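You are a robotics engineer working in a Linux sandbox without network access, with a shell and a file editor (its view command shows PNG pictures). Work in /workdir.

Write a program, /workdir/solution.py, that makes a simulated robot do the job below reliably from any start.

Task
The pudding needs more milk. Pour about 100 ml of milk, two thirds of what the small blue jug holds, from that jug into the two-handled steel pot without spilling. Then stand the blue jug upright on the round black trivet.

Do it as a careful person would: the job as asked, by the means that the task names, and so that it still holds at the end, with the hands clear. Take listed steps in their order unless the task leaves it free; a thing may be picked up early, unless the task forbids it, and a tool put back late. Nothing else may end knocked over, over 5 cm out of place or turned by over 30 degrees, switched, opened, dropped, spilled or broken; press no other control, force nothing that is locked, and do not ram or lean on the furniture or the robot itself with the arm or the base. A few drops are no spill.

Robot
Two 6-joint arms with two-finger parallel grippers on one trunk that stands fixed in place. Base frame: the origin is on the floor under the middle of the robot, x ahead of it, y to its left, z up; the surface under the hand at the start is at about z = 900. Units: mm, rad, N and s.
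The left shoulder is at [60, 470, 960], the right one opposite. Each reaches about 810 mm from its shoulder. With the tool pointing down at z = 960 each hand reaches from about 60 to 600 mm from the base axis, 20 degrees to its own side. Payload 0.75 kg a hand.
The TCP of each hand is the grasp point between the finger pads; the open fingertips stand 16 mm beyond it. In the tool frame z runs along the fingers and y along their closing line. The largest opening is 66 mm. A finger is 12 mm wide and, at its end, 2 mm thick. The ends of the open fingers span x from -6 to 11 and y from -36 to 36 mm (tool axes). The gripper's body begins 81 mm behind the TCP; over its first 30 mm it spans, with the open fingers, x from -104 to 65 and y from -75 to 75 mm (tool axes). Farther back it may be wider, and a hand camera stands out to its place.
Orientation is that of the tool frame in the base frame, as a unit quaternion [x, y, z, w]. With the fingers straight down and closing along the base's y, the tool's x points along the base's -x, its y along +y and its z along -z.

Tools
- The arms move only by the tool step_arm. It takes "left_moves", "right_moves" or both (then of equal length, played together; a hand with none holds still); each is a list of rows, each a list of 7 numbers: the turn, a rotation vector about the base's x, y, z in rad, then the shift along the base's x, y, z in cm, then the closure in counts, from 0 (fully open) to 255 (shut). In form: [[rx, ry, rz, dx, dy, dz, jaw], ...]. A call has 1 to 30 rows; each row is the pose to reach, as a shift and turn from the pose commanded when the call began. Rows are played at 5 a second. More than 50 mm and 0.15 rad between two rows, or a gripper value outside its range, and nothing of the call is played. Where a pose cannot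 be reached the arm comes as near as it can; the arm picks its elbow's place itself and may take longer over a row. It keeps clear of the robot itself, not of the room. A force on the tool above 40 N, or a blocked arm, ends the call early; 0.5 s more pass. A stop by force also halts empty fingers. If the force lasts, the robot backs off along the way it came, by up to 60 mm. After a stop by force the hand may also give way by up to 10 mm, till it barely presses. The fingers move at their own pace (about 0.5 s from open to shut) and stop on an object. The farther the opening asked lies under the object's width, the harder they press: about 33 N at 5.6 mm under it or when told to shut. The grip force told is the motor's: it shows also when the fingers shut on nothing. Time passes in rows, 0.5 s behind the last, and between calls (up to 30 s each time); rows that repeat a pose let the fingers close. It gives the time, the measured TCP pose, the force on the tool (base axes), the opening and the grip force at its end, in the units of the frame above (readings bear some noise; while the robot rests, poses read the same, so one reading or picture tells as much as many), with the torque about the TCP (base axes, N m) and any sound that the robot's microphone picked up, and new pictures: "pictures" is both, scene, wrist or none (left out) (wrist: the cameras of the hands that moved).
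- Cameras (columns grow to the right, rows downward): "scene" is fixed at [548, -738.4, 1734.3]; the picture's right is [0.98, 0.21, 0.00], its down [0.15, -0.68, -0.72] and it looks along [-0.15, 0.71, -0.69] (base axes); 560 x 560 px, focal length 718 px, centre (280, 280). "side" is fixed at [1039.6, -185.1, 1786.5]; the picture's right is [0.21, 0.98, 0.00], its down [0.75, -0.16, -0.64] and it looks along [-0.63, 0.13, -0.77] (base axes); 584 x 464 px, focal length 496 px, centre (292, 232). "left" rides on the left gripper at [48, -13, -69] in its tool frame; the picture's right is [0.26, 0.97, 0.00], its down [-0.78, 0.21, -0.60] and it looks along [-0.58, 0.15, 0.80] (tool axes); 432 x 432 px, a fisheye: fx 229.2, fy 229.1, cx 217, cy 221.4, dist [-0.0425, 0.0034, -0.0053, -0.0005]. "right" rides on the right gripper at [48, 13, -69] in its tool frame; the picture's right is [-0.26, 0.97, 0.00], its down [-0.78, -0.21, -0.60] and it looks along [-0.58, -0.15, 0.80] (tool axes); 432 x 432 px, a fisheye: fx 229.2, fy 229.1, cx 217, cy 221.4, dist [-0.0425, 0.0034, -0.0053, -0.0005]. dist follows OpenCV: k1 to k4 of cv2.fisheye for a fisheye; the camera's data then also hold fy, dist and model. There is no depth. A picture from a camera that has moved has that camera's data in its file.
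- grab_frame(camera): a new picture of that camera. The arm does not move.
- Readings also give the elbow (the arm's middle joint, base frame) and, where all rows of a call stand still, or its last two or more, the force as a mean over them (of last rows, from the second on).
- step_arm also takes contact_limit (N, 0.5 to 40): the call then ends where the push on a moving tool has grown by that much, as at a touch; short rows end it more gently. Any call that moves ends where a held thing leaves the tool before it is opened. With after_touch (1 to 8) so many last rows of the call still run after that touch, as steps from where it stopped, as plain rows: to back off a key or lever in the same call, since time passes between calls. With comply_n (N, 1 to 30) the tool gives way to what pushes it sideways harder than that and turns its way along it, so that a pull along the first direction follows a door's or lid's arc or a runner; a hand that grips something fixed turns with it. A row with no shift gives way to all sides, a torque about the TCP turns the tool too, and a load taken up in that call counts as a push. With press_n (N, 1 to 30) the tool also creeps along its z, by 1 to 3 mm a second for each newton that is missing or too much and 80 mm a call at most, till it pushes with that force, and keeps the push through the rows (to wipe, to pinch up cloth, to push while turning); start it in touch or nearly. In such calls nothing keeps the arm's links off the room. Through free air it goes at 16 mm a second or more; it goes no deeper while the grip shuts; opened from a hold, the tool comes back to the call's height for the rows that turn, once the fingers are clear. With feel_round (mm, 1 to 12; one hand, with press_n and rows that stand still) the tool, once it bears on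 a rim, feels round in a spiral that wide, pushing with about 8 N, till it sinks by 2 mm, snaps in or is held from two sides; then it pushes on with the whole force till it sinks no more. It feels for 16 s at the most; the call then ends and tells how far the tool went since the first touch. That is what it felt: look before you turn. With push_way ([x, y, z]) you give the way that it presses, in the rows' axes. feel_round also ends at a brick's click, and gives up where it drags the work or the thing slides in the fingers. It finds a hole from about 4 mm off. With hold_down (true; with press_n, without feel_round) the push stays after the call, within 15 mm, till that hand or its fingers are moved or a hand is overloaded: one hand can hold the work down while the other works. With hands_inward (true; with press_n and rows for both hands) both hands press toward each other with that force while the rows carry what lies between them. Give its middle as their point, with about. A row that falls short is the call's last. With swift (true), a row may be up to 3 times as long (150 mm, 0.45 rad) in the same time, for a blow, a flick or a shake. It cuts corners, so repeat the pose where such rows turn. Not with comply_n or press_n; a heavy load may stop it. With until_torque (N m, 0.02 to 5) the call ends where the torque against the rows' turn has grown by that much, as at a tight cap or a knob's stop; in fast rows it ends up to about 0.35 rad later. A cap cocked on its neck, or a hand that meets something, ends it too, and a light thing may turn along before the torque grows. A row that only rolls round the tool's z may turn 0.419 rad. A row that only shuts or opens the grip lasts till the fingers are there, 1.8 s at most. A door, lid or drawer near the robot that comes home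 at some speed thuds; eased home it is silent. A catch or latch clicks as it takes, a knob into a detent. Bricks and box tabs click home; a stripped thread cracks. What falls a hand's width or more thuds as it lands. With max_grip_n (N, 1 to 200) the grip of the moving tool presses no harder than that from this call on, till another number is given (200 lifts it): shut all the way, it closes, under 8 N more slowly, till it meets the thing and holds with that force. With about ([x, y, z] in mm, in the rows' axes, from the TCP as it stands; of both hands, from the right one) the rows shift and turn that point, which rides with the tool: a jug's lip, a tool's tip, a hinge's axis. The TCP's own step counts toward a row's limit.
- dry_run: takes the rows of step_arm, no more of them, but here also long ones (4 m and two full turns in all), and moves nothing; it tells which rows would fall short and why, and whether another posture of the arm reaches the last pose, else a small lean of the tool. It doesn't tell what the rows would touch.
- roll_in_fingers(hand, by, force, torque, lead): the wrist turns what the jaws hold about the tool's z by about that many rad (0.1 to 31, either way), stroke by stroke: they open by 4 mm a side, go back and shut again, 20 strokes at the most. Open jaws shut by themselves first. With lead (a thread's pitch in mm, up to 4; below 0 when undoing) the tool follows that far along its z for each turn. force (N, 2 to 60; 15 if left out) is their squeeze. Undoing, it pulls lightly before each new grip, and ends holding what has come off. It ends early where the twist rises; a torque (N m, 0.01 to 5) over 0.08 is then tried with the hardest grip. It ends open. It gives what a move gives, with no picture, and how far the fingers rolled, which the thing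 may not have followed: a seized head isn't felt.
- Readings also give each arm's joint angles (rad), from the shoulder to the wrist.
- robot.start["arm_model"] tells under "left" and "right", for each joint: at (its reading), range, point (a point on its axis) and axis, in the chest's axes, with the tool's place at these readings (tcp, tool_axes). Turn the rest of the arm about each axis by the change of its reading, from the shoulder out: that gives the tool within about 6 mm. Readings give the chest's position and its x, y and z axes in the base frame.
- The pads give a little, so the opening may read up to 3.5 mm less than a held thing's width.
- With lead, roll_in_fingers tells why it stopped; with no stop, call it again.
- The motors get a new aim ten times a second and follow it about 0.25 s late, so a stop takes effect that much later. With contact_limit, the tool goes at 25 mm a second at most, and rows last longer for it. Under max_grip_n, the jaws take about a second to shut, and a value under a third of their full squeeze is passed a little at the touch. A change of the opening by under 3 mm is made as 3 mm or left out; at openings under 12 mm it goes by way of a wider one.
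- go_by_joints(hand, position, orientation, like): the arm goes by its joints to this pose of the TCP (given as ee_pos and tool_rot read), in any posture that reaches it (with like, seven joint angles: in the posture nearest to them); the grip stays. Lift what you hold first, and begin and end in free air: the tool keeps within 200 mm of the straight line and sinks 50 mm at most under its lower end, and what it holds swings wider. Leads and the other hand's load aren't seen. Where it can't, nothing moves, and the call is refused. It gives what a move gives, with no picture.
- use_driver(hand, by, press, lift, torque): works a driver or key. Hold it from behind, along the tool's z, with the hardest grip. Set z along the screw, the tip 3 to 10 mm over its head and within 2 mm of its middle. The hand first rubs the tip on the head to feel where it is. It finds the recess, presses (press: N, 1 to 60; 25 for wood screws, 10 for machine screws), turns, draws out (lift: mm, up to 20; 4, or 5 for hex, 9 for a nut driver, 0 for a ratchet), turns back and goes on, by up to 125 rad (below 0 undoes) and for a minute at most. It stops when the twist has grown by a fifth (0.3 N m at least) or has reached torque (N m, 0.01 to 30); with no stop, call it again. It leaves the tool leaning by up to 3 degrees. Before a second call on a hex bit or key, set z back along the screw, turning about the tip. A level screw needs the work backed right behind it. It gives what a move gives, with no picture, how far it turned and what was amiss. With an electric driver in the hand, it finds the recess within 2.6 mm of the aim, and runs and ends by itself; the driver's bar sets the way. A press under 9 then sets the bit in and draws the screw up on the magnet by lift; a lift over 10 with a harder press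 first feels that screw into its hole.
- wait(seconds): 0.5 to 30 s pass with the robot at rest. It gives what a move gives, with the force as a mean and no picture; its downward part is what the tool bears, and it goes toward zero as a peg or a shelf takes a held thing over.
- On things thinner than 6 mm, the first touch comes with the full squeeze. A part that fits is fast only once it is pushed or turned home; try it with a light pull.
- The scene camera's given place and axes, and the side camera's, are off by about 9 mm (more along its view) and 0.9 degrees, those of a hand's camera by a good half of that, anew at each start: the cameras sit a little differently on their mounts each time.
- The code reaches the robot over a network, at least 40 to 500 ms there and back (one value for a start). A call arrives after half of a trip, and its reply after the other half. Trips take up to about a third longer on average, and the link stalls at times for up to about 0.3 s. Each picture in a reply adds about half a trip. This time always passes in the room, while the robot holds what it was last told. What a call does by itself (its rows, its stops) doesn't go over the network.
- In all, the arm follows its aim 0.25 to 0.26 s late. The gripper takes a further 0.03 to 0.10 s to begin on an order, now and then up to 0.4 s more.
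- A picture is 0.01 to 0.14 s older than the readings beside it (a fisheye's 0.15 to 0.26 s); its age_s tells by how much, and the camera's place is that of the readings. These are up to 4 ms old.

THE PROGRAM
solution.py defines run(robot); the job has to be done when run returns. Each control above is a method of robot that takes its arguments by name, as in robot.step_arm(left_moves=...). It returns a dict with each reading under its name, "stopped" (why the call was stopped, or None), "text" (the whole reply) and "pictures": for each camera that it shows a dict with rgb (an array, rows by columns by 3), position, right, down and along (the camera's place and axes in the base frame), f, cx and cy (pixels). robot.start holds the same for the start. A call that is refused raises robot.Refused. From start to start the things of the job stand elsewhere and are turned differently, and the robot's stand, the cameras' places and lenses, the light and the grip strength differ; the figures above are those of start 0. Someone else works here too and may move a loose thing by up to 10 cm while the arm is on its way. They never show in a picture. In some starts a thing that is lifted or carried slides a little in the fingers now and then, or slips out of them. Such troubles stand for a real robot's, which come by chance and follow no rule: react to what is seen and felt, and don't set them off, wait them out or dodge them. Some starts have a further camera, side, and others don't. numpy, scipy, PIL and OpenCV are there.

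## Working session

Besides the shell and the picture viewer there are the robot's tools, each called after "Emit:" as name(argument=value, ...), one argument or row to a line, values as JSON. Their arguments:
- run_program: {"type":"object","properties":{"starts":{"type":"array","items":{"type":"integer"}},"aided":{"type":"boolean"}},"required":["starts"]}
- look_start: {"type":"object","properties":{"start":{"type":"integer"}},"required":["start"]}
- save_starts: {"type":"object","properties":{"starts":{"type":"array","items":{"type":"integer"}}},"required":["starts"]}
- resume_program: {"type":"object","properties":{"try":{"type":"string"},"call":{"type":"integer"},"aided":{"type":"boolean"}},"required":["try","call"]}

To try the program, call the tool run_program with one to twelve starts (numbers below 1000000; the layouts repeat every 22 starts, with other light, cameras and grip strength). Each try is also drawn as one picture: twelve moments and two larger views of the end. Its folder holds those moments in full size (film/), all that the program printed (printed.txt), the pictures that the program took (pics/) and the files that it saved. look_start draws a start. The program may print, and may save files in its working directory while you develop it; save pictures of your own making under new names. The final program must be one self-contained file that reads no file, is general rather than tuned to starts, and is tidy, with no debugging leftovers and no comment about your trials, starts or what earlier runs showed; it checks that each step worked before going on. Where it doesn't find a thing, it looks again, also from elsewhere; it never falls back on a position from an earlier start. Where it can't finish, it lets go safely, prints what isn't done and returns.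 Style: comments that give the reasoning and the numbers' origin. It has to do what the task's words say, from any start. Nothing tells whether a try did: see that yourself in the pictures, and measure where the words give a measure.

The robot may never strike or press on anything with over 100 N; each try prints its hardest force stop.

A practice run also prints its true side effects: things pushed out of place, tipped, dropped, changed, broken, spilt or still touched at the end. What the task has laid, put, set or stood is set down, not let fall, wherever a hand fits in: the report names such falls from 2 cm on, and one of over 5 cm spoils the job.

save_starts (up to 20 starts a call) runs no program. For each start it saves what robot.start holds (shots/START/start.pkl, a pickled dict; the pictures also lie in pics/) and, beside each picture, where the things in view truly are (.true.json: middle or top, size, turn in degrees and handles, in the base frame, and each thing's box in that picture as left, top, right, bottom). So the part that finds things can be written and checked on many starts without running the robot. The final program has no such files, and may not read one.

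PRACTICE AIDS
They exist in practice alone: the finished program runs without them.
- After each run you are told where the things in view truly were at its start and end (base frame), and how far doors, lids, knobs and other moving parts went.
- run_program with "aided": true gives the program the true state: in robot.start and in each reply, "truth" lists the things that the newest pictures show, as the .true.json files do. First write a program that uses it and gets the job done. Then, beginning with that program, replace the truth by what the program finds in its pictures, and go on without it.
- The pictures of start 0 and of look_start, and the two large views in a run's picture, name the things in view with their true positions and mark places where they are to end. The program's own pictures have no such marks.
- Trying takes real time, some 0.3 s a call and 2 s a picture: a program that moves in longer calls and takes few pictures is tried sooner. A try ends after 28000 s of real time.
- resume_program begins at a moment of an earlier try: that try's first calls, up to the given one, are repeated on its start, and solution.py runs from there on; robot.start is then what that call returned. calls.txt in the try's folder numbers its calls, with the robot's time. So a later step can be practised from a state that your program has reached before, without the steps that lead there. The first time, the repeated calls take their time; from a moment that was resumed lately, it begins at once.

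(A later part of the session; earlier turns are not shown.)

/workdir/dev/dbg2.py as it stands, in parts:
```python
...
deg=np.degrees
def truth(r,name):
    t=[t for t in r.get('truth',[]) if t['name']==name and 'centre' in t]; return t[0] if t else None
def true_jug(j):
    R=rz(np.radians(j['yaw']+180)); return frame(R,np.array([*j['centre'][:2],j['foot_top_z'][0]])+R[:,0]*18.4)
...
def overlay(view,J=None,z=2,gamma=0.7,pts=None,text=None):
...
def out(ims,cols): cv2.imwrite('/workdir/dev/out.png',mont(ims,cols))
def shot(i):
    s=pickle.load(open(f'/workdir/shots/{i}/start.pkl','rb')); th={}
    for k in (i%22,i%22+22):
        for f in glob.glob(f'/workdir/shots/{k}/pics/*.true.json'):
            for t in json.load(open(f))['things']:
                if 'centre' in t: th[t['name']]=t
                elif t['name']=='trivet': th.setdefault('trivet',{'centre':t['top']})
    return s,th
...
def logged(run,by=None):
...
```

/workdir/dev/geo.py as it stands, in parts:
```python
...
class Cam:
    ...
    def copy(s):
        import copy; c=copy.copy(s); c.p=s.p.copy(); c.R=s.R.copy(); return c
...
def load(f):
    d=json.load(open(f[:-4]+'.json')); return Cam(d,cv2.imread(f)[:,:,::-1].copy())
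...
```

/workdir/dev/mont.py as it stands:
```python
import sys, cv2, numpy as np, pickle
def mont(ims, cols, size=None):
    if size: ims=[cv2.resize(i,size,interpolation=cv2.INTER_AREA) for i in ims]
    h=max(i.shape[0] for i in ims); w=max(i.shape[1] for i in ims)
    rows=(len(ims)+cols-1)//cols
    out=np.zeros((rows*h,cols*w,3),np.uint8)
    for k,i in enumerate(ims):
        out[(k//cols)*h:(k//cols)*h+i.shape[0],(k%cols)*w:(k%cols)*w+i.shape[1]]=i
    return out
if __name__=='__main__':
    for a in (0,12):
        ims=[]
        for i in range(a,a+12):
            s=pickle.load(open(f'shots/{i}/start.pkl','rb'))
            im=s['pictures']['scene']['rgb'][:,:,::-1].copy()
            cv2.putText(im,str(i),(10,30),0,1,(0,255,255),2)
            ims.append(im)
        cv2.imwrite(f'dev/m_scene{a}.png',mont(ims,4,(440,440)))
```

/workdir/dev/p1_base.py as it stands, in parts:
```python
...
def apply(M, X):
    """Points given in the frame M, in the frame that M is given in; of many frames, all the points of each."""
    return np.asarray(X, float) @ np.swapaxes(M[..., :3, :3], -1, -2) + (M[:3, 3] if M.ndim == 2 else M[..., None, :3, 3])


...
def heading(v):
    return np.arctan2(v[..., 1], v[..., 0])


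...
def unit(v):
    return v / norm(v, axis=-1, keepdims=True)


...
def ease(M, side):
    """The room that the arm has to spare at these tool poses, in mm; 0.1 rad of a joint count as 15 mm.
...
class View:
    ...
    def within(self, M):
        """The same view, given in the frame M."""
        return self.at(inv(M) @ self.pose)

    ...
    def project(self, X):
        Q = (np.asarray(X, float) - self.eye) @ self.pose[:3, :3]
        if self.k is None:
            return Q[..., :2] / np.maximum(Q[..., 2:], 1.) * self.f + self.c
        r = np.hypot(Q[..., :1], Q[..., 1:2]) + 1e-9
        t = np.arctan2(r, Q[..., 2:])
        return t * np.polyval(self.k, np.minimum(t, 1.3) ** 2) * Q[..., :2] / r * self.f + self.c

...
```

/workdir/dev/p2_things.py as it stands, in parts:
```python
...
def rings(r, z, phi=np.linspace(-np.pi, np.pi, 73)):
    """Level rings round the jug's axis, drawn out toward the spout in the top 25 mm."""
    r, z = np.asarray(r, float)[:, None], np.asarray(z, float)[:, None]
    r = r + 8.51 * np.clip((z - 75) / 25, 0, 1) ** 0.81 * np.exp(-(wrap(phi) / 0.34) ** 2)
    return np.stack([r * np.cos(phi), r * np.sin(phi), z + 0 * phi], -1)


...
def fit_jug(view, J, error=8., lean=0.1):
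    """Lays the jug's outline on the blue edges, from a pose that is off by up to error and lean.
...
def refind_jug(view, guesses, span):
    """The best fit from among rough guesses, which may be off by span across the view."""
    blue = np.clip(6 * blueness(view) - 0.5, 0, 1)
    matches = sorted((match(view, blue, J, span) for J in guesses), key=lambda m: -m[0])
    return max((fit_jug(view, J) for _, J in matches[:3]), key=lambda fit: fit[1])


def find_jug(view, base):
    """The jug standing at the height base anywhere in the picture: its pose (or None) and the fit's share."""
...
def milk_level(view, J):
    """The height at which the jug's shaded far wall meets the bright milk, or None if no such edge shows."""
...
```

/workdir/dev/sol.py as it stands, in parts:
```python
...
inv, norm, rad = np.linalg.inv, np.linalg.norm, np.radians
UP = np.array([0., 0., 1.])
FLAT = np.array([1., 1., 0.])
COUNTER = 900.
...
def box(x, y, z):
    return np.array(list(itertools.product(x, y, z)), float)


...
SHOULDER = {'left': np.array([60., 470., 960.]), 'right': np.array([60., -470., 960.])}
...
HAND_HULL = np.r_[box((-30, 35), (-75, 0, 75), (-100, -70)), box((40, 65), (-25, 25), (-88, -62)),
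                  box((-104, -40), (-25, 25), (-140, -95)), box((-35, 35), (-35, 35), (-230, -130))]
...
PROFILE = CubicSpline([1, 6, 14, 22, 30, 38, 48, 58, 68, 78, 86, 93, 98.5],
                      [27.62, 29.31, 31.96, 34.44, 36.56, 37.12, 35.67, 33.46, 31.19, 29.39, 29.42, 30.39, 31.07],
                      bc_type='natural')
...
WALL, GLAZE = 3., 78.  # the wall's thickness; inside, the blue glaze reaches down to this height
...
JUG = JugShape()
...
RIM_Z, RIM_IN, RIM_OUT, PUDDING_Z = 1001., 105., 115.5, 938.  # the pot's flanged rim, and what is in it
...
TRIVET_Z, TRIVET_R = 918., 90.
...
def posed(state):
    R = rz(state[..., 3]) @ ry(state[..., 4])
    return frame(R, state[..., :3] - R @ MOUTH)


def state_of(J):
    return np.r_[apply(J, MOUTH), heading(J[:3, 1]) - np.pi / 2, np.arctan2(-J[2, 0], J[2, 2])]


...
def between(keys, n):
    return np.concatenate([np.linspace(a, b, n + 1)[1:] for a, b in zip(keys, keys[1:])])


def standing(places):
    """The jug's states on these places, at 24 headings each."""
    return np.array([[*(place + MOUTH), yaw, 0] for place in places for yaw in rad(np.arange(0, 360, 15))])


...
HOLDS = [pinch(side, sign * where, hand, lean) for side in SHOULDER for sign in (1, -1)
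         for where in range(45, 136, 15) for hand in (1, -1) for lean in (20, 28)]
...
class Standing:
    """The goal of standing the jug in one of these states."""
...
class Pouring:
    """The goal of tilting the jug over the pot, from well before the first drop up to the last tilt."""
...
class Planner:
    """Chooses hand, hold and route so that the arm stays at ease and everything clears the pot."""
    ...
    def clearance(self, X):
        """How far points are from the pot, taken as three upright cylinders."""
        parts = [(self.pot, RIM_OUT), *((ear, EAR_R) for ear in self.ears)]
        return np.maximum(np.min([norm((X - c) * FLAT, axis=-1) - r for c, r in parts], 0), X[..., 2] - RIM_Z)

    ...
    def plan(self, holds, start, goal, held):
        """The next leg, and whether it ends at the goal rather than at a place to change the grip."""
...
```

```bash
cd /workdir; ls runs | tail -8; cat runs/015_start7/log.txt | cut -c1-260 | grep -vE "fit_jug|plumb|find_mount|refind" | tail -60; cat dev/dbg2.py; cat dev/t8.py
```

```text
012_start24
013_start0
013_start5
014_start0
015_start0
015_start2
015_start5
015_start7
173 301s find_trivet [686. 190. 918.] 
173 301s survey True pot [ 598. -124. 1001.] trivet [686. 190. 918.] | [[580.0, -120.0, 951.0], [665.0, 193.0, 909.0]]
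173 301s plan (Leg(-59 right [ -0.5 -27.3  82.1] [171.7  -1.4 -27.6] to [ 354.     4.  1000.    -3.4    0. ]), False) 
175 306s check_hold True grasp [ -0.5 -27.2  82.1] [171.5  -1.2 -27.5] open 4.9 askew [ 3.78 -1.48  0.  ] [-0.66  1.16  1.41] mid [ 417. -166. 1033.] yaw 40 tilt 9.9 | true [412.0, -168.0, 1034.0] yaw 37.0 tilt 9 F9
177 310s check_hold True grasp [ -0.6 -27.3  82.2] [171.5  -1.3 -27.6] open 4.9 askew [ 3.78 -1.48  0.  ] [-0.66  1.16  1.41] mid [ 403. -112.  968.] yaw 21 tilt 5.9 | true [397.0, -114.0, 968.0] yaw 19.0 tilt 5 F19
179 313s check_hold True grasp [ -0.6 -27.3  82. ] [171.4  -1.3 -27.5] open 4.9 askew [ 3.78 -1.48  0.  ] [-0.66  1.16  1.41] mid [390. -58. 967.] yaw 3 tilt 3.4 | true [383.0, -59.0, 968.0] yaw 1.0 tilt 3 F25
181 316s check_hold True grasp [ -0.6 -27.4  82.1] [171.6  -1.5 -27.6] open 4.9 askew [ 3.78 -1.48  0.  ] [-0.66  1.16  1.41] mid [372.  -1. 965.] yaw -15 tilt 0.2 | true [367.0, -1.0, 967.0] yaw -16.0 tilt 1 F36
190 327s touch_down None [361.34  34.65 989.02] [-13.4, -30.8, -11.9]
195 333s sight [361.7  -0.9 899. ] [ -3.6   5.  168.7] mid [374.   5. 950.] yaw -11 tilt 0.0 | true [370.0, 6.0, 950.0] yaw -13.0 tilt 0 F37
196 333s find_pot [ 592. -128. 1001.] 
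196 333s find_trivet [678. 186. 918.] 
196 333s survey True pot [ 592. -128. 1001.] trivet [678. 186. 918.] | [[580.0, -120.0, 951.0], [665.0, 193.0, 909.0]]
198 341s face None right [ 334.6  -63.  1093.9] [-104.4  -99.4  -60. ] ease 49
199 341s find_jug ([358.3   2.2 888.1] [ -5.2   4.6 170.2], 0.956) 
199 341s sight [358.4   2.2 888.1] [ -5.3   4.6 170.2] mid [365.  11. 950.] yaw -10 tilt 0.0 | true [370.0, 6.0, 950.0] yaw -13.0 tilt 0 F28
199 341s milk_level 26.859 
199 341s gauge 49.950 
199 341s plan (Leg(-54 left [13.7 23.6 84.5] [-158.7   40.7   37.6] to [ 641.65  202.7  1018.     -3.14    0.  ]), True) 
204 356s sight [353.1  12.9 898. ] [  1.4  -0.2 168.1] mid [374.   8. 950.] yaw -12 tilt 0.0 | true [370.0, 6.0, 950.0] yaw -13.0 tilt 0 F21
221 376s check_hold True grasp [ 4.4 26.9 81.6] [-167.7   13.7   38.8] open 5.2 askew [ 1.06  1.96 -0.  ] [-0.06  0.76  0.64] mid [368.   6. 950.] yaw -30 tilt 2.0 | true [368.0, 7.0, 951.0] yaw -12.0 tilt 1 F23
225 380s check_hold True grasp [ 4.6 27.  81.6] [-167.6   14.1   39. ] open 5.2 askew [ 1.06  1.96 -0.  ] [-0.06  0.76  0.64] mid [370.   9. 969.] yaw -27 tilt 0.5 | true [369.0, 10.0, 970.0] yaw -9.0 tilt 3 F14
226 380s find_pot [ 590. -124. 1001.] 
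226 380s find_trivet [678. 190. 918.] 
226 380s survey True pot [ 590. -124. 1001.] trivet [678. 190. 918.] | [[580.0, -120.0, 951.0], [665.0, 193.0, 909.0]]
226 380s plan (Leg(-49 left [ 4.6 27.  81.6] [-167.6   14.1   39. ] to [ 641.57  206.51 1018.     -3.4     0.  ]), True) 
228 385s check_hold True grasp [ 4.4 26.8 81.7] [-167.5   14.3   38.5] open 5.2 askew [ 1.06  1.96 -0.  ] [-0.06  0.76  0.64] mid [441.  56. 970.] yaw -24 tilt 0.3 | true [442.0, 59.0, 971.0] yaw -6.0 tilt 3 F19
230 389s check_hold True grasp [12.7 24.3 81.2] [-159.9   39.9   35.7] open 5.2 askew [ 1.06  1.96 -0.  ] [-0.06  0.76  0.64] mid [515. 113. 973.] yaw -2 tilt 0.5 | true [514.0, 110.0, 973.0] yaw -3.0 tilt 2 F26
233 394s check_hold True grasp [10.4 25.1 81.5] [-162.2   32.9   36.6] open 5.2 askew [ 1.06  1.96 -0.  ] [-0.06  0.76  0.64] mid [585. 152. 985.] yaw -23 tilt 0.2 | true [586.0, 152.0, 986.0] yaw -18.0 tilt 3 F27
235 398s check_hold True grasp [ 7.4 26.  81.6] [-164.9   24.4   37.4] open 5.2 askew [ 1.06  1.96 -0.  ] [-0.06  0.76  0.64] mid [657. 200. 984.] yaw -21 tilt 0.2 | true [658.0, 202.0, 984.0] yaw -11.0 tilt 3 F40
236 398s find_pot [ 580. -124. 1001.] 
236 398s find_trivet [666. 188. 918.] 
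236 398s survey True pot [ 580. -124. 1001.] trivet [666. 188. 918.] | [[580.0, -120.0, 951.0], [665.0, 193.0, 909.0]]
238 401s check_hold True grasp [ 2.  27.  81.6] [-168.8    7.9   39. ] open 5.2 askew [ 1.06  1.96 -0.  ] [-0.06  0.76  0.64] mid [650. 196. 971.] yaw -28 tilt 1.0 | true [652.0, 201.0, 971.0] yaw -6.0 tilt 2 F37
239 401s find_pot [ 580. -124. 1001.] 
239 401s find_trivet [666. 190. 918.] 
239 401s survey True pot [ 580. -124. 1001.] trivet [666. 190. 918.] | [[580.0, -120.0, 951.0], [665.0, 193.0, 909.0]]
239 401s plan (Leg(-45 left [ 2.  27.  81.6] [-168.8    7.9   39. ] to [ 638.77  202.58 1018.     -3.67    0.  ]), True) 
241 403s check_hold True grasp [ 0.3 26.7 81.8] [-169.2    3.1   38.8] open 5.2 askew [ 1.06  1.96 -0.  ] [-0.06  0.76  0.64] mid [655. 194. 978.] yaw -33 tilt 0.6 | true [658.0, 199.0, 978.0] yaw -8.0 tilt 2 F21
242 403s find_pot [ 580. -124. 1001.] 
242 403s find_trivet [666. 190. 918.] 
242 403s survey True pot [ 580. -124. 1001.] trivet [666. 190. 918.] | [[580.0, -120.0, 951.0], [665.0, 193.0, 909.0]]
247 409s check_hold True grasp [ 0.2 26.9 81.6] [-169.5    2.3   39.3] open 5.2 askew [ 1.06  1.96 -0.  ] [-0.06  0.76  0.64] mid [656. 193. 981.] yaw -31 tilt 0.2 | true [658.0, 199.0, 981.0] yaw -5.0 tilt 3 F27
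248 409s find_pot [ 580. -124. 1001.] 
248 409s find_trivet [666. 190. 918.] 
248 409s survey True pot [ 580. -124. 1001.] trivet [666. 190. 918.] | [[580.0, -120.0, 951.0], [665.0, 193.0, 909.0]]
248 409s plan (Leg(-47 left [ 0.2 26.9 81.6] [-169.5    2.3   39.3] to [ 638.77  202.58 1018.     -3.67    0.  ]), True) 
250 411s check_hold True grasp [ 0.1 27.  81.6] [-169.6    2.    39.4] open 5.2 askew [ 1.06  1.96 -0.  ] [-0.06  0.76  0.64] mid [656. 193. 981.] yaw -30 tilt 0.3 | true [659.0, 199.0, 982.0] yaw -4.0 tilt 3 F28
251 411s find_pot [ 582. -124. 1001.] 
251 411s find_trivet [666. 190. 918.] 
251 411s survey True pot [ 582. -124. 1001.] trivet [666. 190. 918.] | [[580.0, -120.0, 951.0], [665.0, 193.0, 909.0]]
254 415s check_hold True grasp [ 0.  26.8 81.6] [-169.5    2.2   39. ] open 5.2 askew [ 1.06  1.96 -0.  ] [-0.06  0.76  0.64] mid [652. 195. 974.] yaw -30 tilt 1.0 | true [655.0, 201.0, 974.0] yaw -4.0 tilt 2 F39
255 415s find_pot [ 580. -124. 1001.] 
255 415s find_trivet [666. 190. 918.] 
255 415s survey True pot [ 580. -124. 1001.] trivet [666. 190. 918.] | [[580.0, -120.0, 951.0], [665.0, 193.0, 909.0]]
255 415s plan (Leg(-48 left [ 0.  26.8 81.6] [-169.5    2.2   39. ] to [ 638.77  202.58 1018.     -3.67    0.  ]), True) 
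257 417s check_hold True grasp [ 0.  26.9 81.7] [-169.6    1.9   39.2] open 5.2 askew [ 1.06  1.96 -0.  ] [-0.06  0.76  0.64] mid [656. 193. 980.] yaw -30 tilt 0.5 | true [659.0, 199.0, 981.0] yaw -4.0 tilt 3 F17
258 417s find_pot [ 580. -124. 1001.] 
258 417s find_trivet [666. 190. 918.] 
258 417s survey True pot [ 580. -124. 1001.] trivet [666. 190. 918.] | [[580.0, -120.0, 951.0], [665.0, 193.0, 909.0]]
261 426s cpu 20
import pickle, sys, glob, json
sys.path.insert(0,'/workdir/dev')
from sol import *
from mont import mont
np.set_printoptions(suppress=True,precision=2,linewidth=170)
deg=np.degrees
def truth(r,name):
    t=[t for t in r.get('truth',[]) if t['name']==name and 'centre' in t]; return t[0] if t else None
def true_jug(j):
    R=rz(np.radians(j['yaw']+180)); return frame(R,np.array([*j['centre'][:2],j['foot_top_z'][0]])+R[:,0]*18.4)
def show(M): return f"{M[:3,3].round(1)} {np.degrees(Rotation.from_matrix(M[:3,:3]).as_rotvec()).round(1)}"
def overlay(view,J=None,z=2,gamma=0.7,pts=None,text=None):
    im=(255*(view.rgb[:,:,::-1]/255.)**gamma).astype('uint8'); im=cv2.resize(im,None,fx=z,fy=z,interpolation=cv2.INTER_CUBIC)
    if J is not None:
        X,_=JUG.outline(view.within(J))
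        for u in view.within(J).project(X): cv2.circle(im,tuple(np.round((u+.5)*z-.5).astype(int)),1 if z>2 else 0,(0,255,255),-1)
    if pts is not None:
        for u in view.project(np.asarray(pts).reshape(-1,3)): cv2.circle(im,tuple(np.round((u+.5)*z-.5).astype(int)),1 if z>1 else 0,(0,0,255),-1)
    if text is not None: cv2.putText(im,str(text),(5,22),0,0.7,(0,255,255),2)
    return im
def out(ims,cols): cv2.imwrite('/workdir/dev/out.png',mont(ims,cols))
def shot(i):
    s=pickle.load(open(f'/workdir/shots/{i}/start.pkl','rb')); th={}
    for k in (i%22,i%22+22):
        for f in glob.glob(f'/workdir/shots/{k}/pics/*.true.json'):
            for t in json.load(open(f))['things']:
                if 'centre' in t: th[t['name']]=t
                elif t['name']=='trivet': th.setdefault('trivet',{'centre':t['top']})
    return s,th
def hview(pic,r,cam,m=None):
    m=shifted(nominal_mount(cam),[4,0,-7]) if m is None else m; v=View(pic,m); v=v.without(finger_mask(v,r[cam+'_gripper_width'])); return v.at(forward(np.delete(r[cam+'_joint angles'],2),cam)@m)
def shot_view(s,cam):
    return hview(s['pictures'][cam],s,cam) if cam in ('left','right') else View(s['pictures'][cam])
def circle(P,r,n=90): return apply(P,r*level(np.linspace(0,2*np.pi,n)))

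def logged(run,by=None):
    L=pickle.load(open(f'/workdir/runs/{run}/log.pkl','rb')); res=[]
    for i,(k,a,r) in enumerate(L):
        if 'view' in r and (by is None or r.get('by') in by):
            pose,mount,op=r['view']; v=View(r['pictures'][a['camera']],mount)
            x,y=np.moveaxis((np.indices(v.free.shape)[::-1].T.swapaxes(0,1)-v.c)/v.f,-1,0)
            res.append((i,v.without(finger_mask(v,op)|(np.hypot(x,y)>1)|(y>0.63)).at(pose),r))
    return res
from dbg2 import *
import time
def onto(tr):
    offs=[0,12,24,36]
    places=[tr+ d*unit((SHOULDER['left']-tr)*FLAT) for d in offs]
    return Standing(standing(places),np.repeat([0.4*d for d in offs],24))
for i in map(int,sys.argv[1:]):
    s,th=shot(i); Jt=true_jug(th['milk jug'])
    pot=np.r_[th['steel pot']['centre'][:2],RIM_Z]; tr=np.r_[th['trivet']['centre'][:2],TRIVET_Z]; ears=rad(th['steel pot']['yaw'])
    bare=box(np.arange(pot[0]-290+56,500,6),np.arange(-150,250,6),[COUNTER])
    t0=time.time(); P=Planner(pot,ears,tr,bare)
    msg=f"{i} jug {Jt[:2,3].round()} {deg(heading(Jt[:3,0])):.0f}"
    st=state_of(Jt); holds=HOLDS; held=False
    for goal in (Pouring(pot,rad(54),rad(73)),onto(tr)):
        for n in range(3):
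            leg,final=P.plan(holds,st,goal,held)
            if leg.hold is None: msg+=' NONE'; break
            g=leg.hold.grasp
            J=posed(between(leg.keys)); M=J@g; e=ease(M,leg.hold.side); c=P.clearance(np.concatenate([apply(J, JUG.hull), apply(M, HAND_HULL)], 1)).min()
            msg+=f" [{leg.hold.side[0]} {leg.merit:.0f} e{e.min():.0f}@{e.argmin()} c{c:.0f} w{deg(heading(g[:3,3])):.0f} l{deg(np.arccos(-g[2,2])):.0f} t{deg(leg.keys[-1,3]-leg.keys[0,3]):.0f} {leg.keys[-1,:2].round() if not(final and isinstance(goal,Pouring)) else 'POUR'}]"
            if final: st=leg.keys[2]; holds=[leg.hold._replace(cost=0)]; held=True; break
            st=leg.keys[-1]; holds=HOLDS; held=False
    print(msg,round(time.time()-t0,1),leg.hold and norm(leg.keys[-1,:2]-tr[:2]).round(),flush=True)
```

```bash
cd /workdir; python - <<'E'
import json,glob
for s in range(22):
    f=sorted(glob.glob(f'shots/{s}/pics/*scene*.true.json'))
    if not f: f=sorted(glob.glob(f'shots/{s}/**/*.true.json',recursive=True))
    d={}
    for g in glob.glob(f'shots/{s}/**/*.true.json',recursive=True):
        j=json.load(open(g))
        items=j if isinstance(j,list) else j.get('things',j)
        for t in items:
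            if 'centre' in t: d[t['name']]=t
    print(s,[(n,[round(x) for x in d[n]['centre'][:2]],d[n].get('yaw')) for n in ('milk jug','steel pot','trivet') if n in d], 'side' if glob.glob(f'shots/{s}/**/*side*',recursive=True) else '')
print(list(d))
E
```

```text
0 [('milk jug', [365, 111], 125.0), ('steel pot', [580, -70], -90.0), ('trivet', [584, 285], 0.0)] side
1 [('milk jug', [326, 171], 116.0), ('steel pot', [530, -70], -90.0), ('trivet', [582, 215], 109.0)] side
2 [('milk jug', [345, -11], 92.0), ('steel pot', [530, -120], -90.0), ('trivet', [561, 206], 91.0)] side
3 [('milk jug', [287, 252], 76.0), ('steel pot', [524, -60], 94.0), ('trivet', [550, 282], 115.0)] side
4 [('milk jug', [322, 145], -103.0), ('steel pot', [530, -70], -90.0), ('trivet', [560, 246], -158.0)] side
5 [('milk jug', [436, 242], -88.0), ('steel pot', [517, -31], -81.0), ('trivet', [594, 324], -78.0)] side
6 [('milk jug', [294, 162], -118.0), ('steel pot', [530, -70], -90.0), ('trivet', [619, 235], 104.0)] side
7 [('milk jug', [445, 123], -103.0), ('steel pot', [580, -120], -90.0)] side
8 [('milk jug', [295, -27], 177.0), ('steel pot', [530, -120], -90.0), ('trivet', [550, 195], 18.0)] side
9 [('milk jug', [415, 203], -129.0), ('steel pot', [528, -51], -90.0)] side
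10 [('milk jug', [340, 128], -122.0), ('steel pot', [530, -20], -90.0), ('trivet', [578, 297], -59.0)] side
11 [('milk jug', [299, 29], -82.0), ('steel pot', [528, -118], 95.0), ('trivet', [544, 201], -12.0)] side
12 [('milk jug', [377, 150], -86.0), ('steel pot', [532, -85], 89.0), ('trivet', [605, 209], -94.0)] side
13 [('milk jug', [404, 173], -144.0), ('steel pot', [580, -70], -90.0)] side
14 [('milk jug', [345, 129], -84.0), ('steel pot', [530, -120], -90.0), ('trivet', [556, 227], -90.0)] side
15 [('milk jug', [370, 233], -103.0), ('steel pot', [530, -20], -90.0), ('trivet', [598, 275], 97.0)] side
16 [('milk jug', [306, 164], -72.0), ('steel pot', [522, -106], -89.0), ('trivet', [512, 241], -101.0)] side
17 [('milk jug', [353, 198], 34.0), ('steel pot', [530, -70], -90.0), ('trivet', [591, 221], -61.0)] side
18 [('milk jug', [370, 75], -128.0), ('steel pot', [580, -20], -90.0)] side
19 [('milk jug', [289, 269], 85.0), ('steel pot', [530, -70], -90.0), ('trivet', [537, 268], -102.0)] side
20 [('milk jug', [366, 143], 130.0), ('steel pot', [530, -120], -90.0)] side
21 [('milk jug', [342, 76], -74.0), ('steel pot', [530, -70], -90.0)] side
['milk jug', 'steel pot', 'ramekin', 'wooden tray']
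```

```bash
cd /workdir/dev; cat > t8.py <<'E'
from dbg2 import *
import time
def onto(tr):
    side=min(SHOULDER, key=lambda side: norm(SHOULDER[side] - tr))
    states = standing([tr + d * unit((SHOULDER[side] - tr) * FLAT) for d in (0, 10, 20, 30, 40)])
    off = norm((apply(posed(states), [[0, 0, 0], [-18, 0, 0]]) - tr) * FLAT, axis=-1).max(1)
    return Standing(states[off < 48], 0.4 * off[off < 48])
for i in map(int,sys.argv[1:]):
    s,th=shot(i); Jt=true_jug(th['milk jug'])
    pot=np.r_[th['steel pot']['centre'][:2],RIM_Z]; tr=np.r_[th['trivet']['centre'][:2],TRIVET_Z]; ears=rad(th['steel pot']['yaw'])
    bare=box(np.arange(pot[0]-290+56,500,6),np.arange(-150,250,6),[COUNTER])
    t0=time.time(); P=Planner(pot,ears,tr,bare)
    msg=f"{i} tr {tr[:2]} d{norm((tr-SHOULDER['left'])[:2]):.0f} dpot {norm((tr-pot)[:2]):.0f} jug {Jt[:2,3].round()} {deg(heading(Jt[:3,0])):.0f}"
    st=state_of(Jt); holds=HOLDS; held=False
    for goal in (Pouring(pot,rad(54),rad(73)),onto(tr)):
        for n in range(3):
            leg,final=P.plan(holds,st,goal,held)
            if leg.hold is None: msg+=' NONE'; break
            g=leg.hold.grasp
            J=posed(np.r_[leg.path,between(leg.keys,4)]); M=J@g; e=ease(M,leg.hold.side); c=P.clearance(np.concatenate([apply(J, JUG.hull), apply(M, HAND_HULL)], 1)).min()
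            msg+=f" [{leg.hold.side[0]} {leg.merit:.0f} e{e.min():.0f}@{e.argmin()} c{c:.0f} w{deg(heading(g[:3,3])):.0f} l{deg(np.arccos(-g[2,2])):.0f} {leg.keys[-1,:2].round() if not(final and isinstance(goal,Pouring)) else 'POUR'}]"
            if final: st=leg.keys[0]; holds=[leg.hold._replace(cost=0)]; held=True; break
            st=leg.keys[-1]; holds=HOLDS; held=False
    print(msg,round(time.time()-t0,1),leg.hold and norm(leg.keys[-1,:2]-tr[:2]).round(),flush=True)
E
nproc; time python t8.py $(seq 0 21)
```

```text
2
0 tr [584. 285.] d556 dpot 355 jug [376.  96.] -55 [l 20 e31@32 c82 w-60 l21 [346.   0.]] [r 20 e21@40 c24 w-90 l21 POUR] [r 12 e31@32 c48 w-90 l21 [346.   0.]] [l 12 e19@32 c71 w-60 l21 [584. 285.]] 0.3 0.0
1 tr [582. 215.] d581 dpot 290 jug [334. 154.] -64 [l 19 e43@32 c75 w-60 l21 [296.   0.]] [r 19 e45@43 c24 w-90 l21 POUR] [r 7 e42@32 c27 w-90 l21 [296. -42.]] [l 7 e21@0 c35 w60 l28 [573. 219.]] 0.3 10.0
2 tr [561. 206.] d566 dpot 327 jug [346. -29.] -88 [r 18 e45@42 c24 w-90 l21 POUR] [r 11 e22@32 c32 w-90 l21 [296.   0.]] [l 11 e18@32 c69 w45 l21 [552. 211.]] 0.2 10.0
3 tr [550. 282.] d525 dpot 343 jug [283. 234.] -104 [l 20 e27@32 c68 w-60 l21 [290. -36.]] [r 20 e45@43 c24 w-90 l21 POUR] [r 13 e24@32 c22 w-90 l21 [290.   0.]] [l 13 e35@32 c31 w45 l21 [541. 286.]] 0.3 10.0
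4 tr [560. 246.] d548 dpot 317 jug [326. 163.] 77 [l 19 e43@32 c75 w-120 l21 [296.   0.]] [r 20 e43@0 c24 w-90 l21 POUR] [r 12 e46@32 c30 w-90 l21 [296.   0.]] [l 12 e23@32 c47 w-60 l21 [560. 246.]] 0.4 0.0
5 tr [594. 324.] d554 dpot 363 jug [435. 260.] 92 [l 11 e28@40 c24 w90 l21 POUR] [l 16 e30@32 c31 w90 l21 [584. 327.]] 0.0 10.0
6 tr [619. 235.] d606 dpot 318 jug [303. 178.] 62 [l 19 e43@32 c75 w-90 l21 [296.   0.]] [r 20 e45@43 c24 w-90 l21 POUR] [r 2 e26@32 c26 w-90 l21 [296. -42.]] [l 2 e19@32 c29 w60 l28 [601. 243.]] 0.4 20.0
7 tr [665. 193.] d665 dpot 324 jug [449. 141.] 77 [l -7 e5@32 c53 w-90 l28 [346. -42.]] [r 18 e39@0 c47 w-60 l21 [346. -84.]] [r 18 e42@0 c24 w-90 l21 POUR] [r -42 e10@32 c21 w-90 l21 [346. -84.]] [l -42 e-16@32 c35 w60 l28 [629. 210.]] 0.6 40.0
8 tr [550. 195.] d562 dpot 316 jug [313. -28.] -3 [r 18 e37@0 c80 w105 l21 [296. -78.]] [r 18 e45@42 c24 w-90 l21 POUR] [r 13 e22@32 c32 w-90 l21 [296.   0.]] [l 13 e22@32 c68 w45 l21 [541. 200.]] 0.3 10.0
9 tr [619. 268.] d594 dpot 332 jug [427. 217.] 51 [l 0 e11@44 c24 w90 l21 POUR] [l 4 e20@32 c49 w90 l21 [581. 282.]] 0.0 40.0
10 tr [578. 297.] d546 dpot 321 jug [350. 144.] 58 [l 11 e28@40 c24 w90 l21 POUR] [l 16 e36@32 c33 w90 l21 [569. 300.]] 0.0 10.0
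11 tr [544. 201.] d554 dpot 319 jug [296.  47.] 98 [l 15 e23@32 c81 w60 l21 [294.   0.]] [r 15 e27@42 c24 w90 l21 POUR] [r 13 e39@32 c32 w90 l21 [294.   0.]] [l 13 e25@32 c58 w45 l21 [535. 206.]] 0.3 10.0
12 tr [605. 209.] d604 dpot 303 jug [376. 168.] 94 [l 14 e21@32 c65 w60 l21 [298.   0.]] [r 14 e26@43 c24 w90 l21 POUR] [r 3 e45@32 c26 w90 l21 [298. -42.]] [l 3 e21@32 c37 w60 l28 [587. 218.]] 0.3 20.0
13 tr [642. 197.] d643 dpot 274 jug [419. 184.] 36 [l 14 e27@32 c76 w-90 l21 [346.   0.]] [r 14 e21@40 c24 w-90 l21 POUR] [r -21 e8@32 c26 w-90 l21 [346. -42.]] [l -21 e4@32 c34 w60 l28 [606. 214.]] 0.5 40.0
14 tr [556. 227.] d552 dpot 348 jug [343. 147.] 96 [l 15 e22@32 c91 w60 l21 [296.   0.]] [r 15 e27@42 c24 w90 l21 POUR] [r 13 e38@32 c32 w90 l21 [296.   0.]] [l 13 e25@32 c71 w45 l21 [547. 231.]] 0.3 10.0
15 tr [598. 275.] d572 dpot 303 jug [374. 251.] 77 [l 11 e28@40 c24 w90 l21 POUR] [l 12 e22@32 c24 w90 l21 [579. 282.]] 0.0 20.0
16 tr [512. 241.] d507 dpot 347 jug [300. 181.] 108 [l 16 e24@32 c87 w60 l21 [288.   0.]] [r 16 e27@42 c24 w90 l21 POUR] [r 12 e41@32 c33 w90 l21 [288.   0.]] [l 12 e38@0 c62 w45 l21 [503. 246.]] 0.3 10.0
17 tr [591. 221.] d586 dpot 297 jug [338. 188.] -146 [l 19 e43@32 c75 w-60 l21 [296.   0.]] [r 19 e45@43 c24 w-90 l21 POUR] [r 7 e42@32 c27 w-90 l21 [296. -42.]] [l 7 e21@0 c36 w60 l28 [582. 225.]] 0.3 10.0
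18 tr [657. 282.] d626 dpot 312 jug [381.  89.] 52 [l 2 e19@32 c65 w-120 l28 [346. -42.]] [r 2 e11@45 c24 w-90 l21 POUR] [r -6 e5@32 c40 w-90 l21 [346.   0.]] [l -6 e19@32 c45 w60 l28 [619. 294.]] 0.4 40.0
19 tr [537. 268.] d518 dpot 338 jug [287. 251.] -95 [l 19 e43@32 c75 w-60 l21 [296.   0.]] [r 19 e45@43 c24 w-90 l21 POUR] [r 12 e46@32 c30 w-90 l21 [296.   0.]] [l 12 e43@0 c64 w-60 l21 [537. 268.]] 0.5 0.0
20 tr [596. 197.] d602 dpot 324 jug [378. 129.] -50 [l 19 e43@32 c94 w-60 l21 [296.   0.]] [r 19 e45@42 c24 w-90 l21 POUR] [r 3 e26@32 c26 w-90 l21 [296. -42.]] [l 3 e22@32 c54 w60 l28 [578. 206.]] 0.3 20.0
21 tr [588. 245.] d574 dpot 320 jug [337.  94.] 106 [l 15 e22@32 c53 w60 l21 [296.   0.]] [r 15 e26@43 c24 w90 l21 POUR] [r 9 e38@32 c23 w90 l21 [296.   0.]] [l 9 e21@32 c44 w45 l21 [570. 253.]] 0.3 20.0
real	0m7.090s
user	0m6.958s
sys	0m0.243s
```

```bash
cd /workdir; ls runs/015_start7 runs/015_start7/film; cat runs/015_start7/printed.txt; tail -40 runs/015_start7/calls.txt | cut -c1-200
```

```text
runs/015_start7:
calls.txt
film
film.png
log.pkl
log.txt
pics
printed.txt
solution.py

runs/015_start7/film:
00_0s.png
01_34s.png
02_54s.png
03_93s.png
04_116s.png
05_147s.png
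06_182s.png
07_256s.png
08_318s.png
09_401s.png
10_412s.png
11_426s.png
Hitch: the pot is not where it was
Hitch: stopped in row 3 (left hand): the force on the tool passed its limit at 40 N (the readings are from after the stop); the commanded pose is now the measured one
Hitch: stopped in row 2 (left hand): the force on the tool passed its limit at 40 N (the readings are from after the stop); the commanded pose is now the measured one
Hitch: stopped in row 2 (left hand): the force on the tool passed its limit at 40 N (the readings are from after the stop); the commanded pose is now the measured one
Hitch: stopped in row 2 (left hand): the force on the tool passed its limit at 40 N (the readings are from after the stop); the commanded pose is now the measured one
222 377.8 s step_arm
223 378.9 s step_arm
224 380.0 s step_arm
225 380.2 s grab_frame
226 380.5 s grab_frame
227 384.7 s step_arm
228 385.0 s grab_frame
229 388.7 s step_arm
230 388.9 s grab_frame
231 391.7 s step_arm
232 394.4 s step_arm
233 394.6 s grab_frame
234 398.2 s step_arm
235 398.4 s grab_frame
236 398.7 s grab_frame
237 400.6 s step_arm
238 400.8 s grab_frame
239 401.1 s grab_frame
240 403.3 s step_arm
241 403.5 s grab_frame
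242 403.8 s grab_frame
243 405.5 s step_arm
244 406.7 s step_arm
245 407.8 s step_arm
246 408.9 s step_arm
247 409.1 s grab_frame
248 409.4 s grab_frame
249 411.4 s step_arm
250 411.6 s grab_frame
251 411.9 s grab_frame
252 413.6 s step_arm
253 414.6 s step_arm
254 414.8 s grab_frame
255 415.1 s grab_frame
256 417.4 s step_arm
257 417.6 s grab_frame
258 417.9 s grab_frame
259 419.6 s step_arm
260 420.7 s step_arm
261 425.9 s step_arm
```

```bash
cd /workdir/dev; cat > t15.py <<'E'
from dbg2 import *
L=pickle.load(open('/workdir/runs/015_start7/log.pkl','rb'))
V=logged('015_start7',by=('pick','check_hold'))
ims=[]
for i,v,r in V:
    if i in (204,213,216,219,221,230,238) or 205<i<222:
        t=None
        for k in range(i,0,-1):
            t=truth(L[k][2],'milk jug')
            if t: break
        J,s=refind_jug(v,[true_jug(t)],25)
        print(i,r['by'],t['yaw'],deg(heading(-J[:3,0])),s)
        ims.append(overlay(v,J,z=1,text=i))
out(ims[:8],4)
E
python t15.py
```

```text
204 pick -13.0 -11.940365572481866 0.9940119760479041
209 pick -13.0 -12.068780101659026 0.9637681159420289
214 pick -13.0 -10.324759465167835 1.0
219 pick -13.0 -26.961004167331176 1.0
221 check_hold -12.0 -9.403186812124053 1.0
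230 check_hold -3.0 18.657634378146934 1.0
238 check_hold -6.0 -17.330696982718475 1.0
```

View /workdir/dev/out.png

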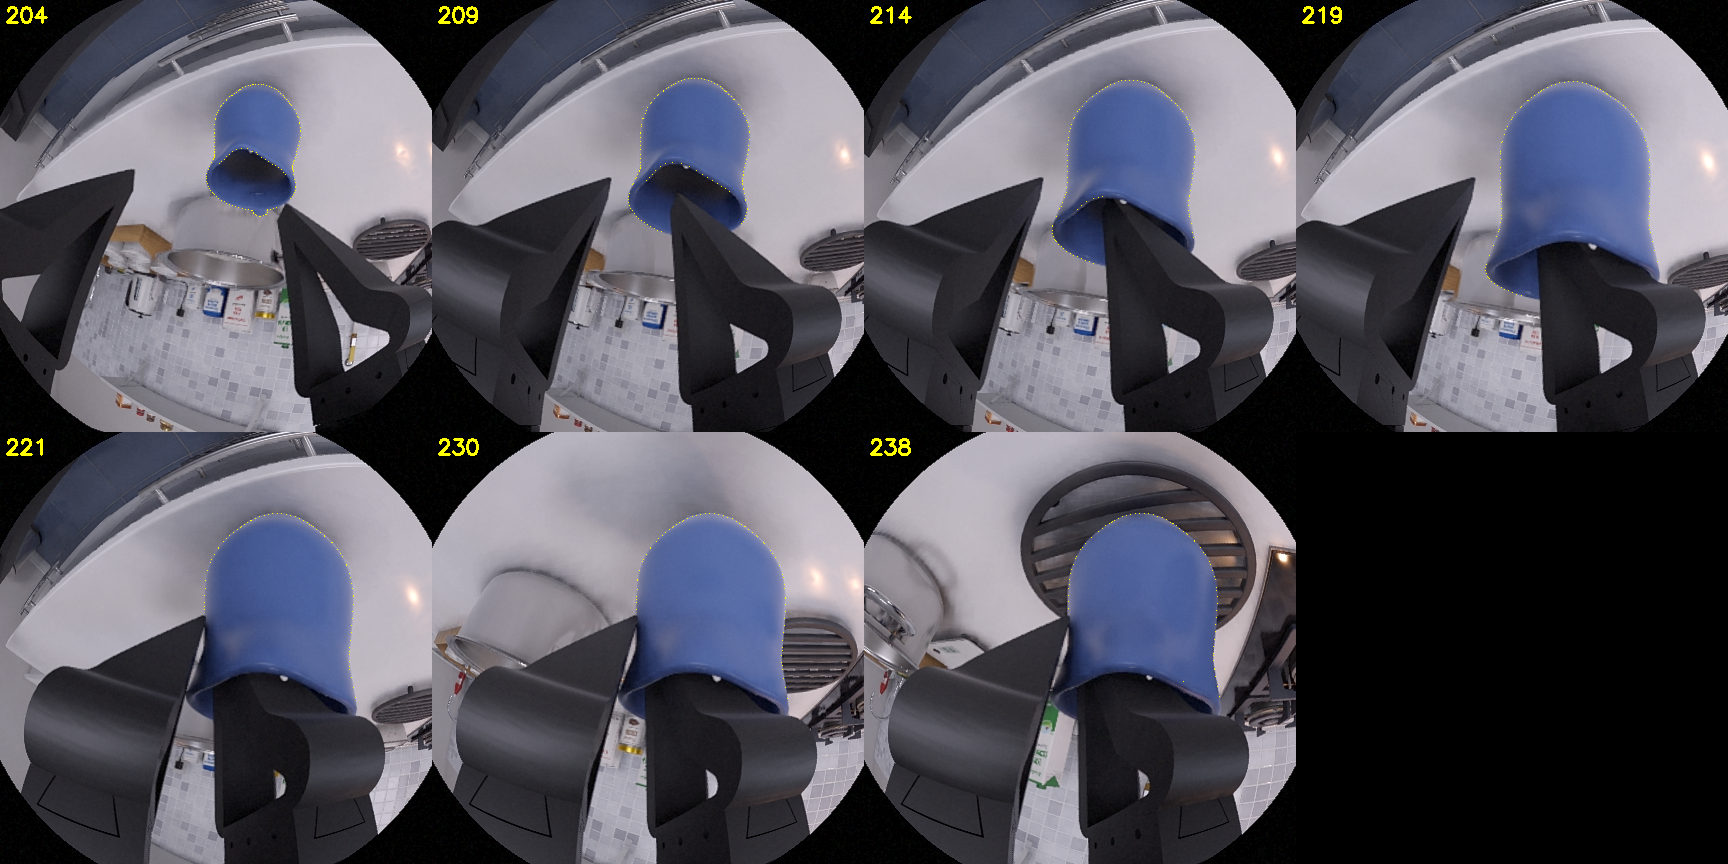

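```bash
cd /workdir/dev; grep -h -E " (gauge|milk_level) " ../runs/01[345]*/log.txt | cut -c1-80 | paste - - ; cat > t16.py <<'E'
from dbg2 import *
ims=[]
for run in sys.argv[1:]:
    L=pickle.load(open(f'/workdir/runs/{run}/log.pkl','rb'))
    for i,v,r in logged(run,by=('gauge',)):
        J,s=find_jug(v,COUNTER); J,s=fit_jug(v,J)
        h=milk_level(v,J)
        local=v.within(J)
        pts=None if h is None else apply(J,rings(PROFILE([h])-WALL,[h],heading(-local.eye)+np.linspace(-.7,.7,7))[0])
        im=overlay(v,None,z=3,pts=pts); c=((v.project(apply(J,85*UP))+.5)*3).astype(int)
        im=np.pad(im,((170,170),(170,170),(0,0)))[c[1]:c[1]+340,c[0]:c[0]+340].copy()
        cv2.putText(im,f'{run[4:]} {i} {h and round(h,1)}',(5,20),0,0.6,(0,255,255),2); ims.append(im)
out(ims,4)
E
python t16.py 015_start0 015_start2 015_start5 015_start7
```

```text
3 4s milk_level 56.189 	3 4s gauge 150.948 
124 234s milk_level 26.471 	124 234s gauge 55.412 
166 321s   ! gauge the jug is not standing where it was	187 374s   ! gauge the jug is not standing where it was
208 426s   ! gauge the jug is not standing where it was	229 479s   ! gauge the jug is not standing where it was
250 531s   ! gauge the jug is not standing where it was	271 584s   ! gauge the jug is not standing where it was
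292 636s   ! gauge the jug is not standing where it was	313 688s   ! gauge the jug is not standing where it was
334 741s   ! gauge the jug is not standing where it was	355 793s   ! gauge the jug is not standing where it was
376 846s   ! gauge the jug is not standing where it was	397 900s   ! gauge the jug is not standing where it was
418 953s   ! gauge the jug is not standing where it was	439 1006s   ! gauge the jug is not standing where it was
460 1059s   ! gauge the jug is not standing where it was	481 1112s   ! gauge the jug is not standing where it was
502 1165s   ! gauge the jug is not standing where it was	523 1219s   ! gauge the jug is not standing where it was
544 1272s   ! gauge the jug is not standing where it was	565 1325s   ! gauge the jug is not standing where it was
586 1379s   ! gauge the jug is not standing where it was	607 1432s   ! gauge the jug is not standing where it was
628 1486s   ! gauge the jug is not standing where it was	3 4s milk_level 57.204 
3 4s gauge 153.893 	3 5s milk_level 56.330 
3 5s gauge 148.990 	131 242s milk_level 13.237 
131 242s gauge 10.417 	3 5s milk_level 55.738 
3 5s gauge 147.213 	85 136s milk_level 25.343 
85 136s gauge 45.096 	3 4s milk_level 57.207 
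3 4s gauge 151.620 	85 159s milk_level 30.512 
85 159s gauge 61.844 	3 5s milk_level 56.137 
3 5s gauge 148.412 	199 341s milk_level 26.859 
199 341s gauge 49.950 	
```

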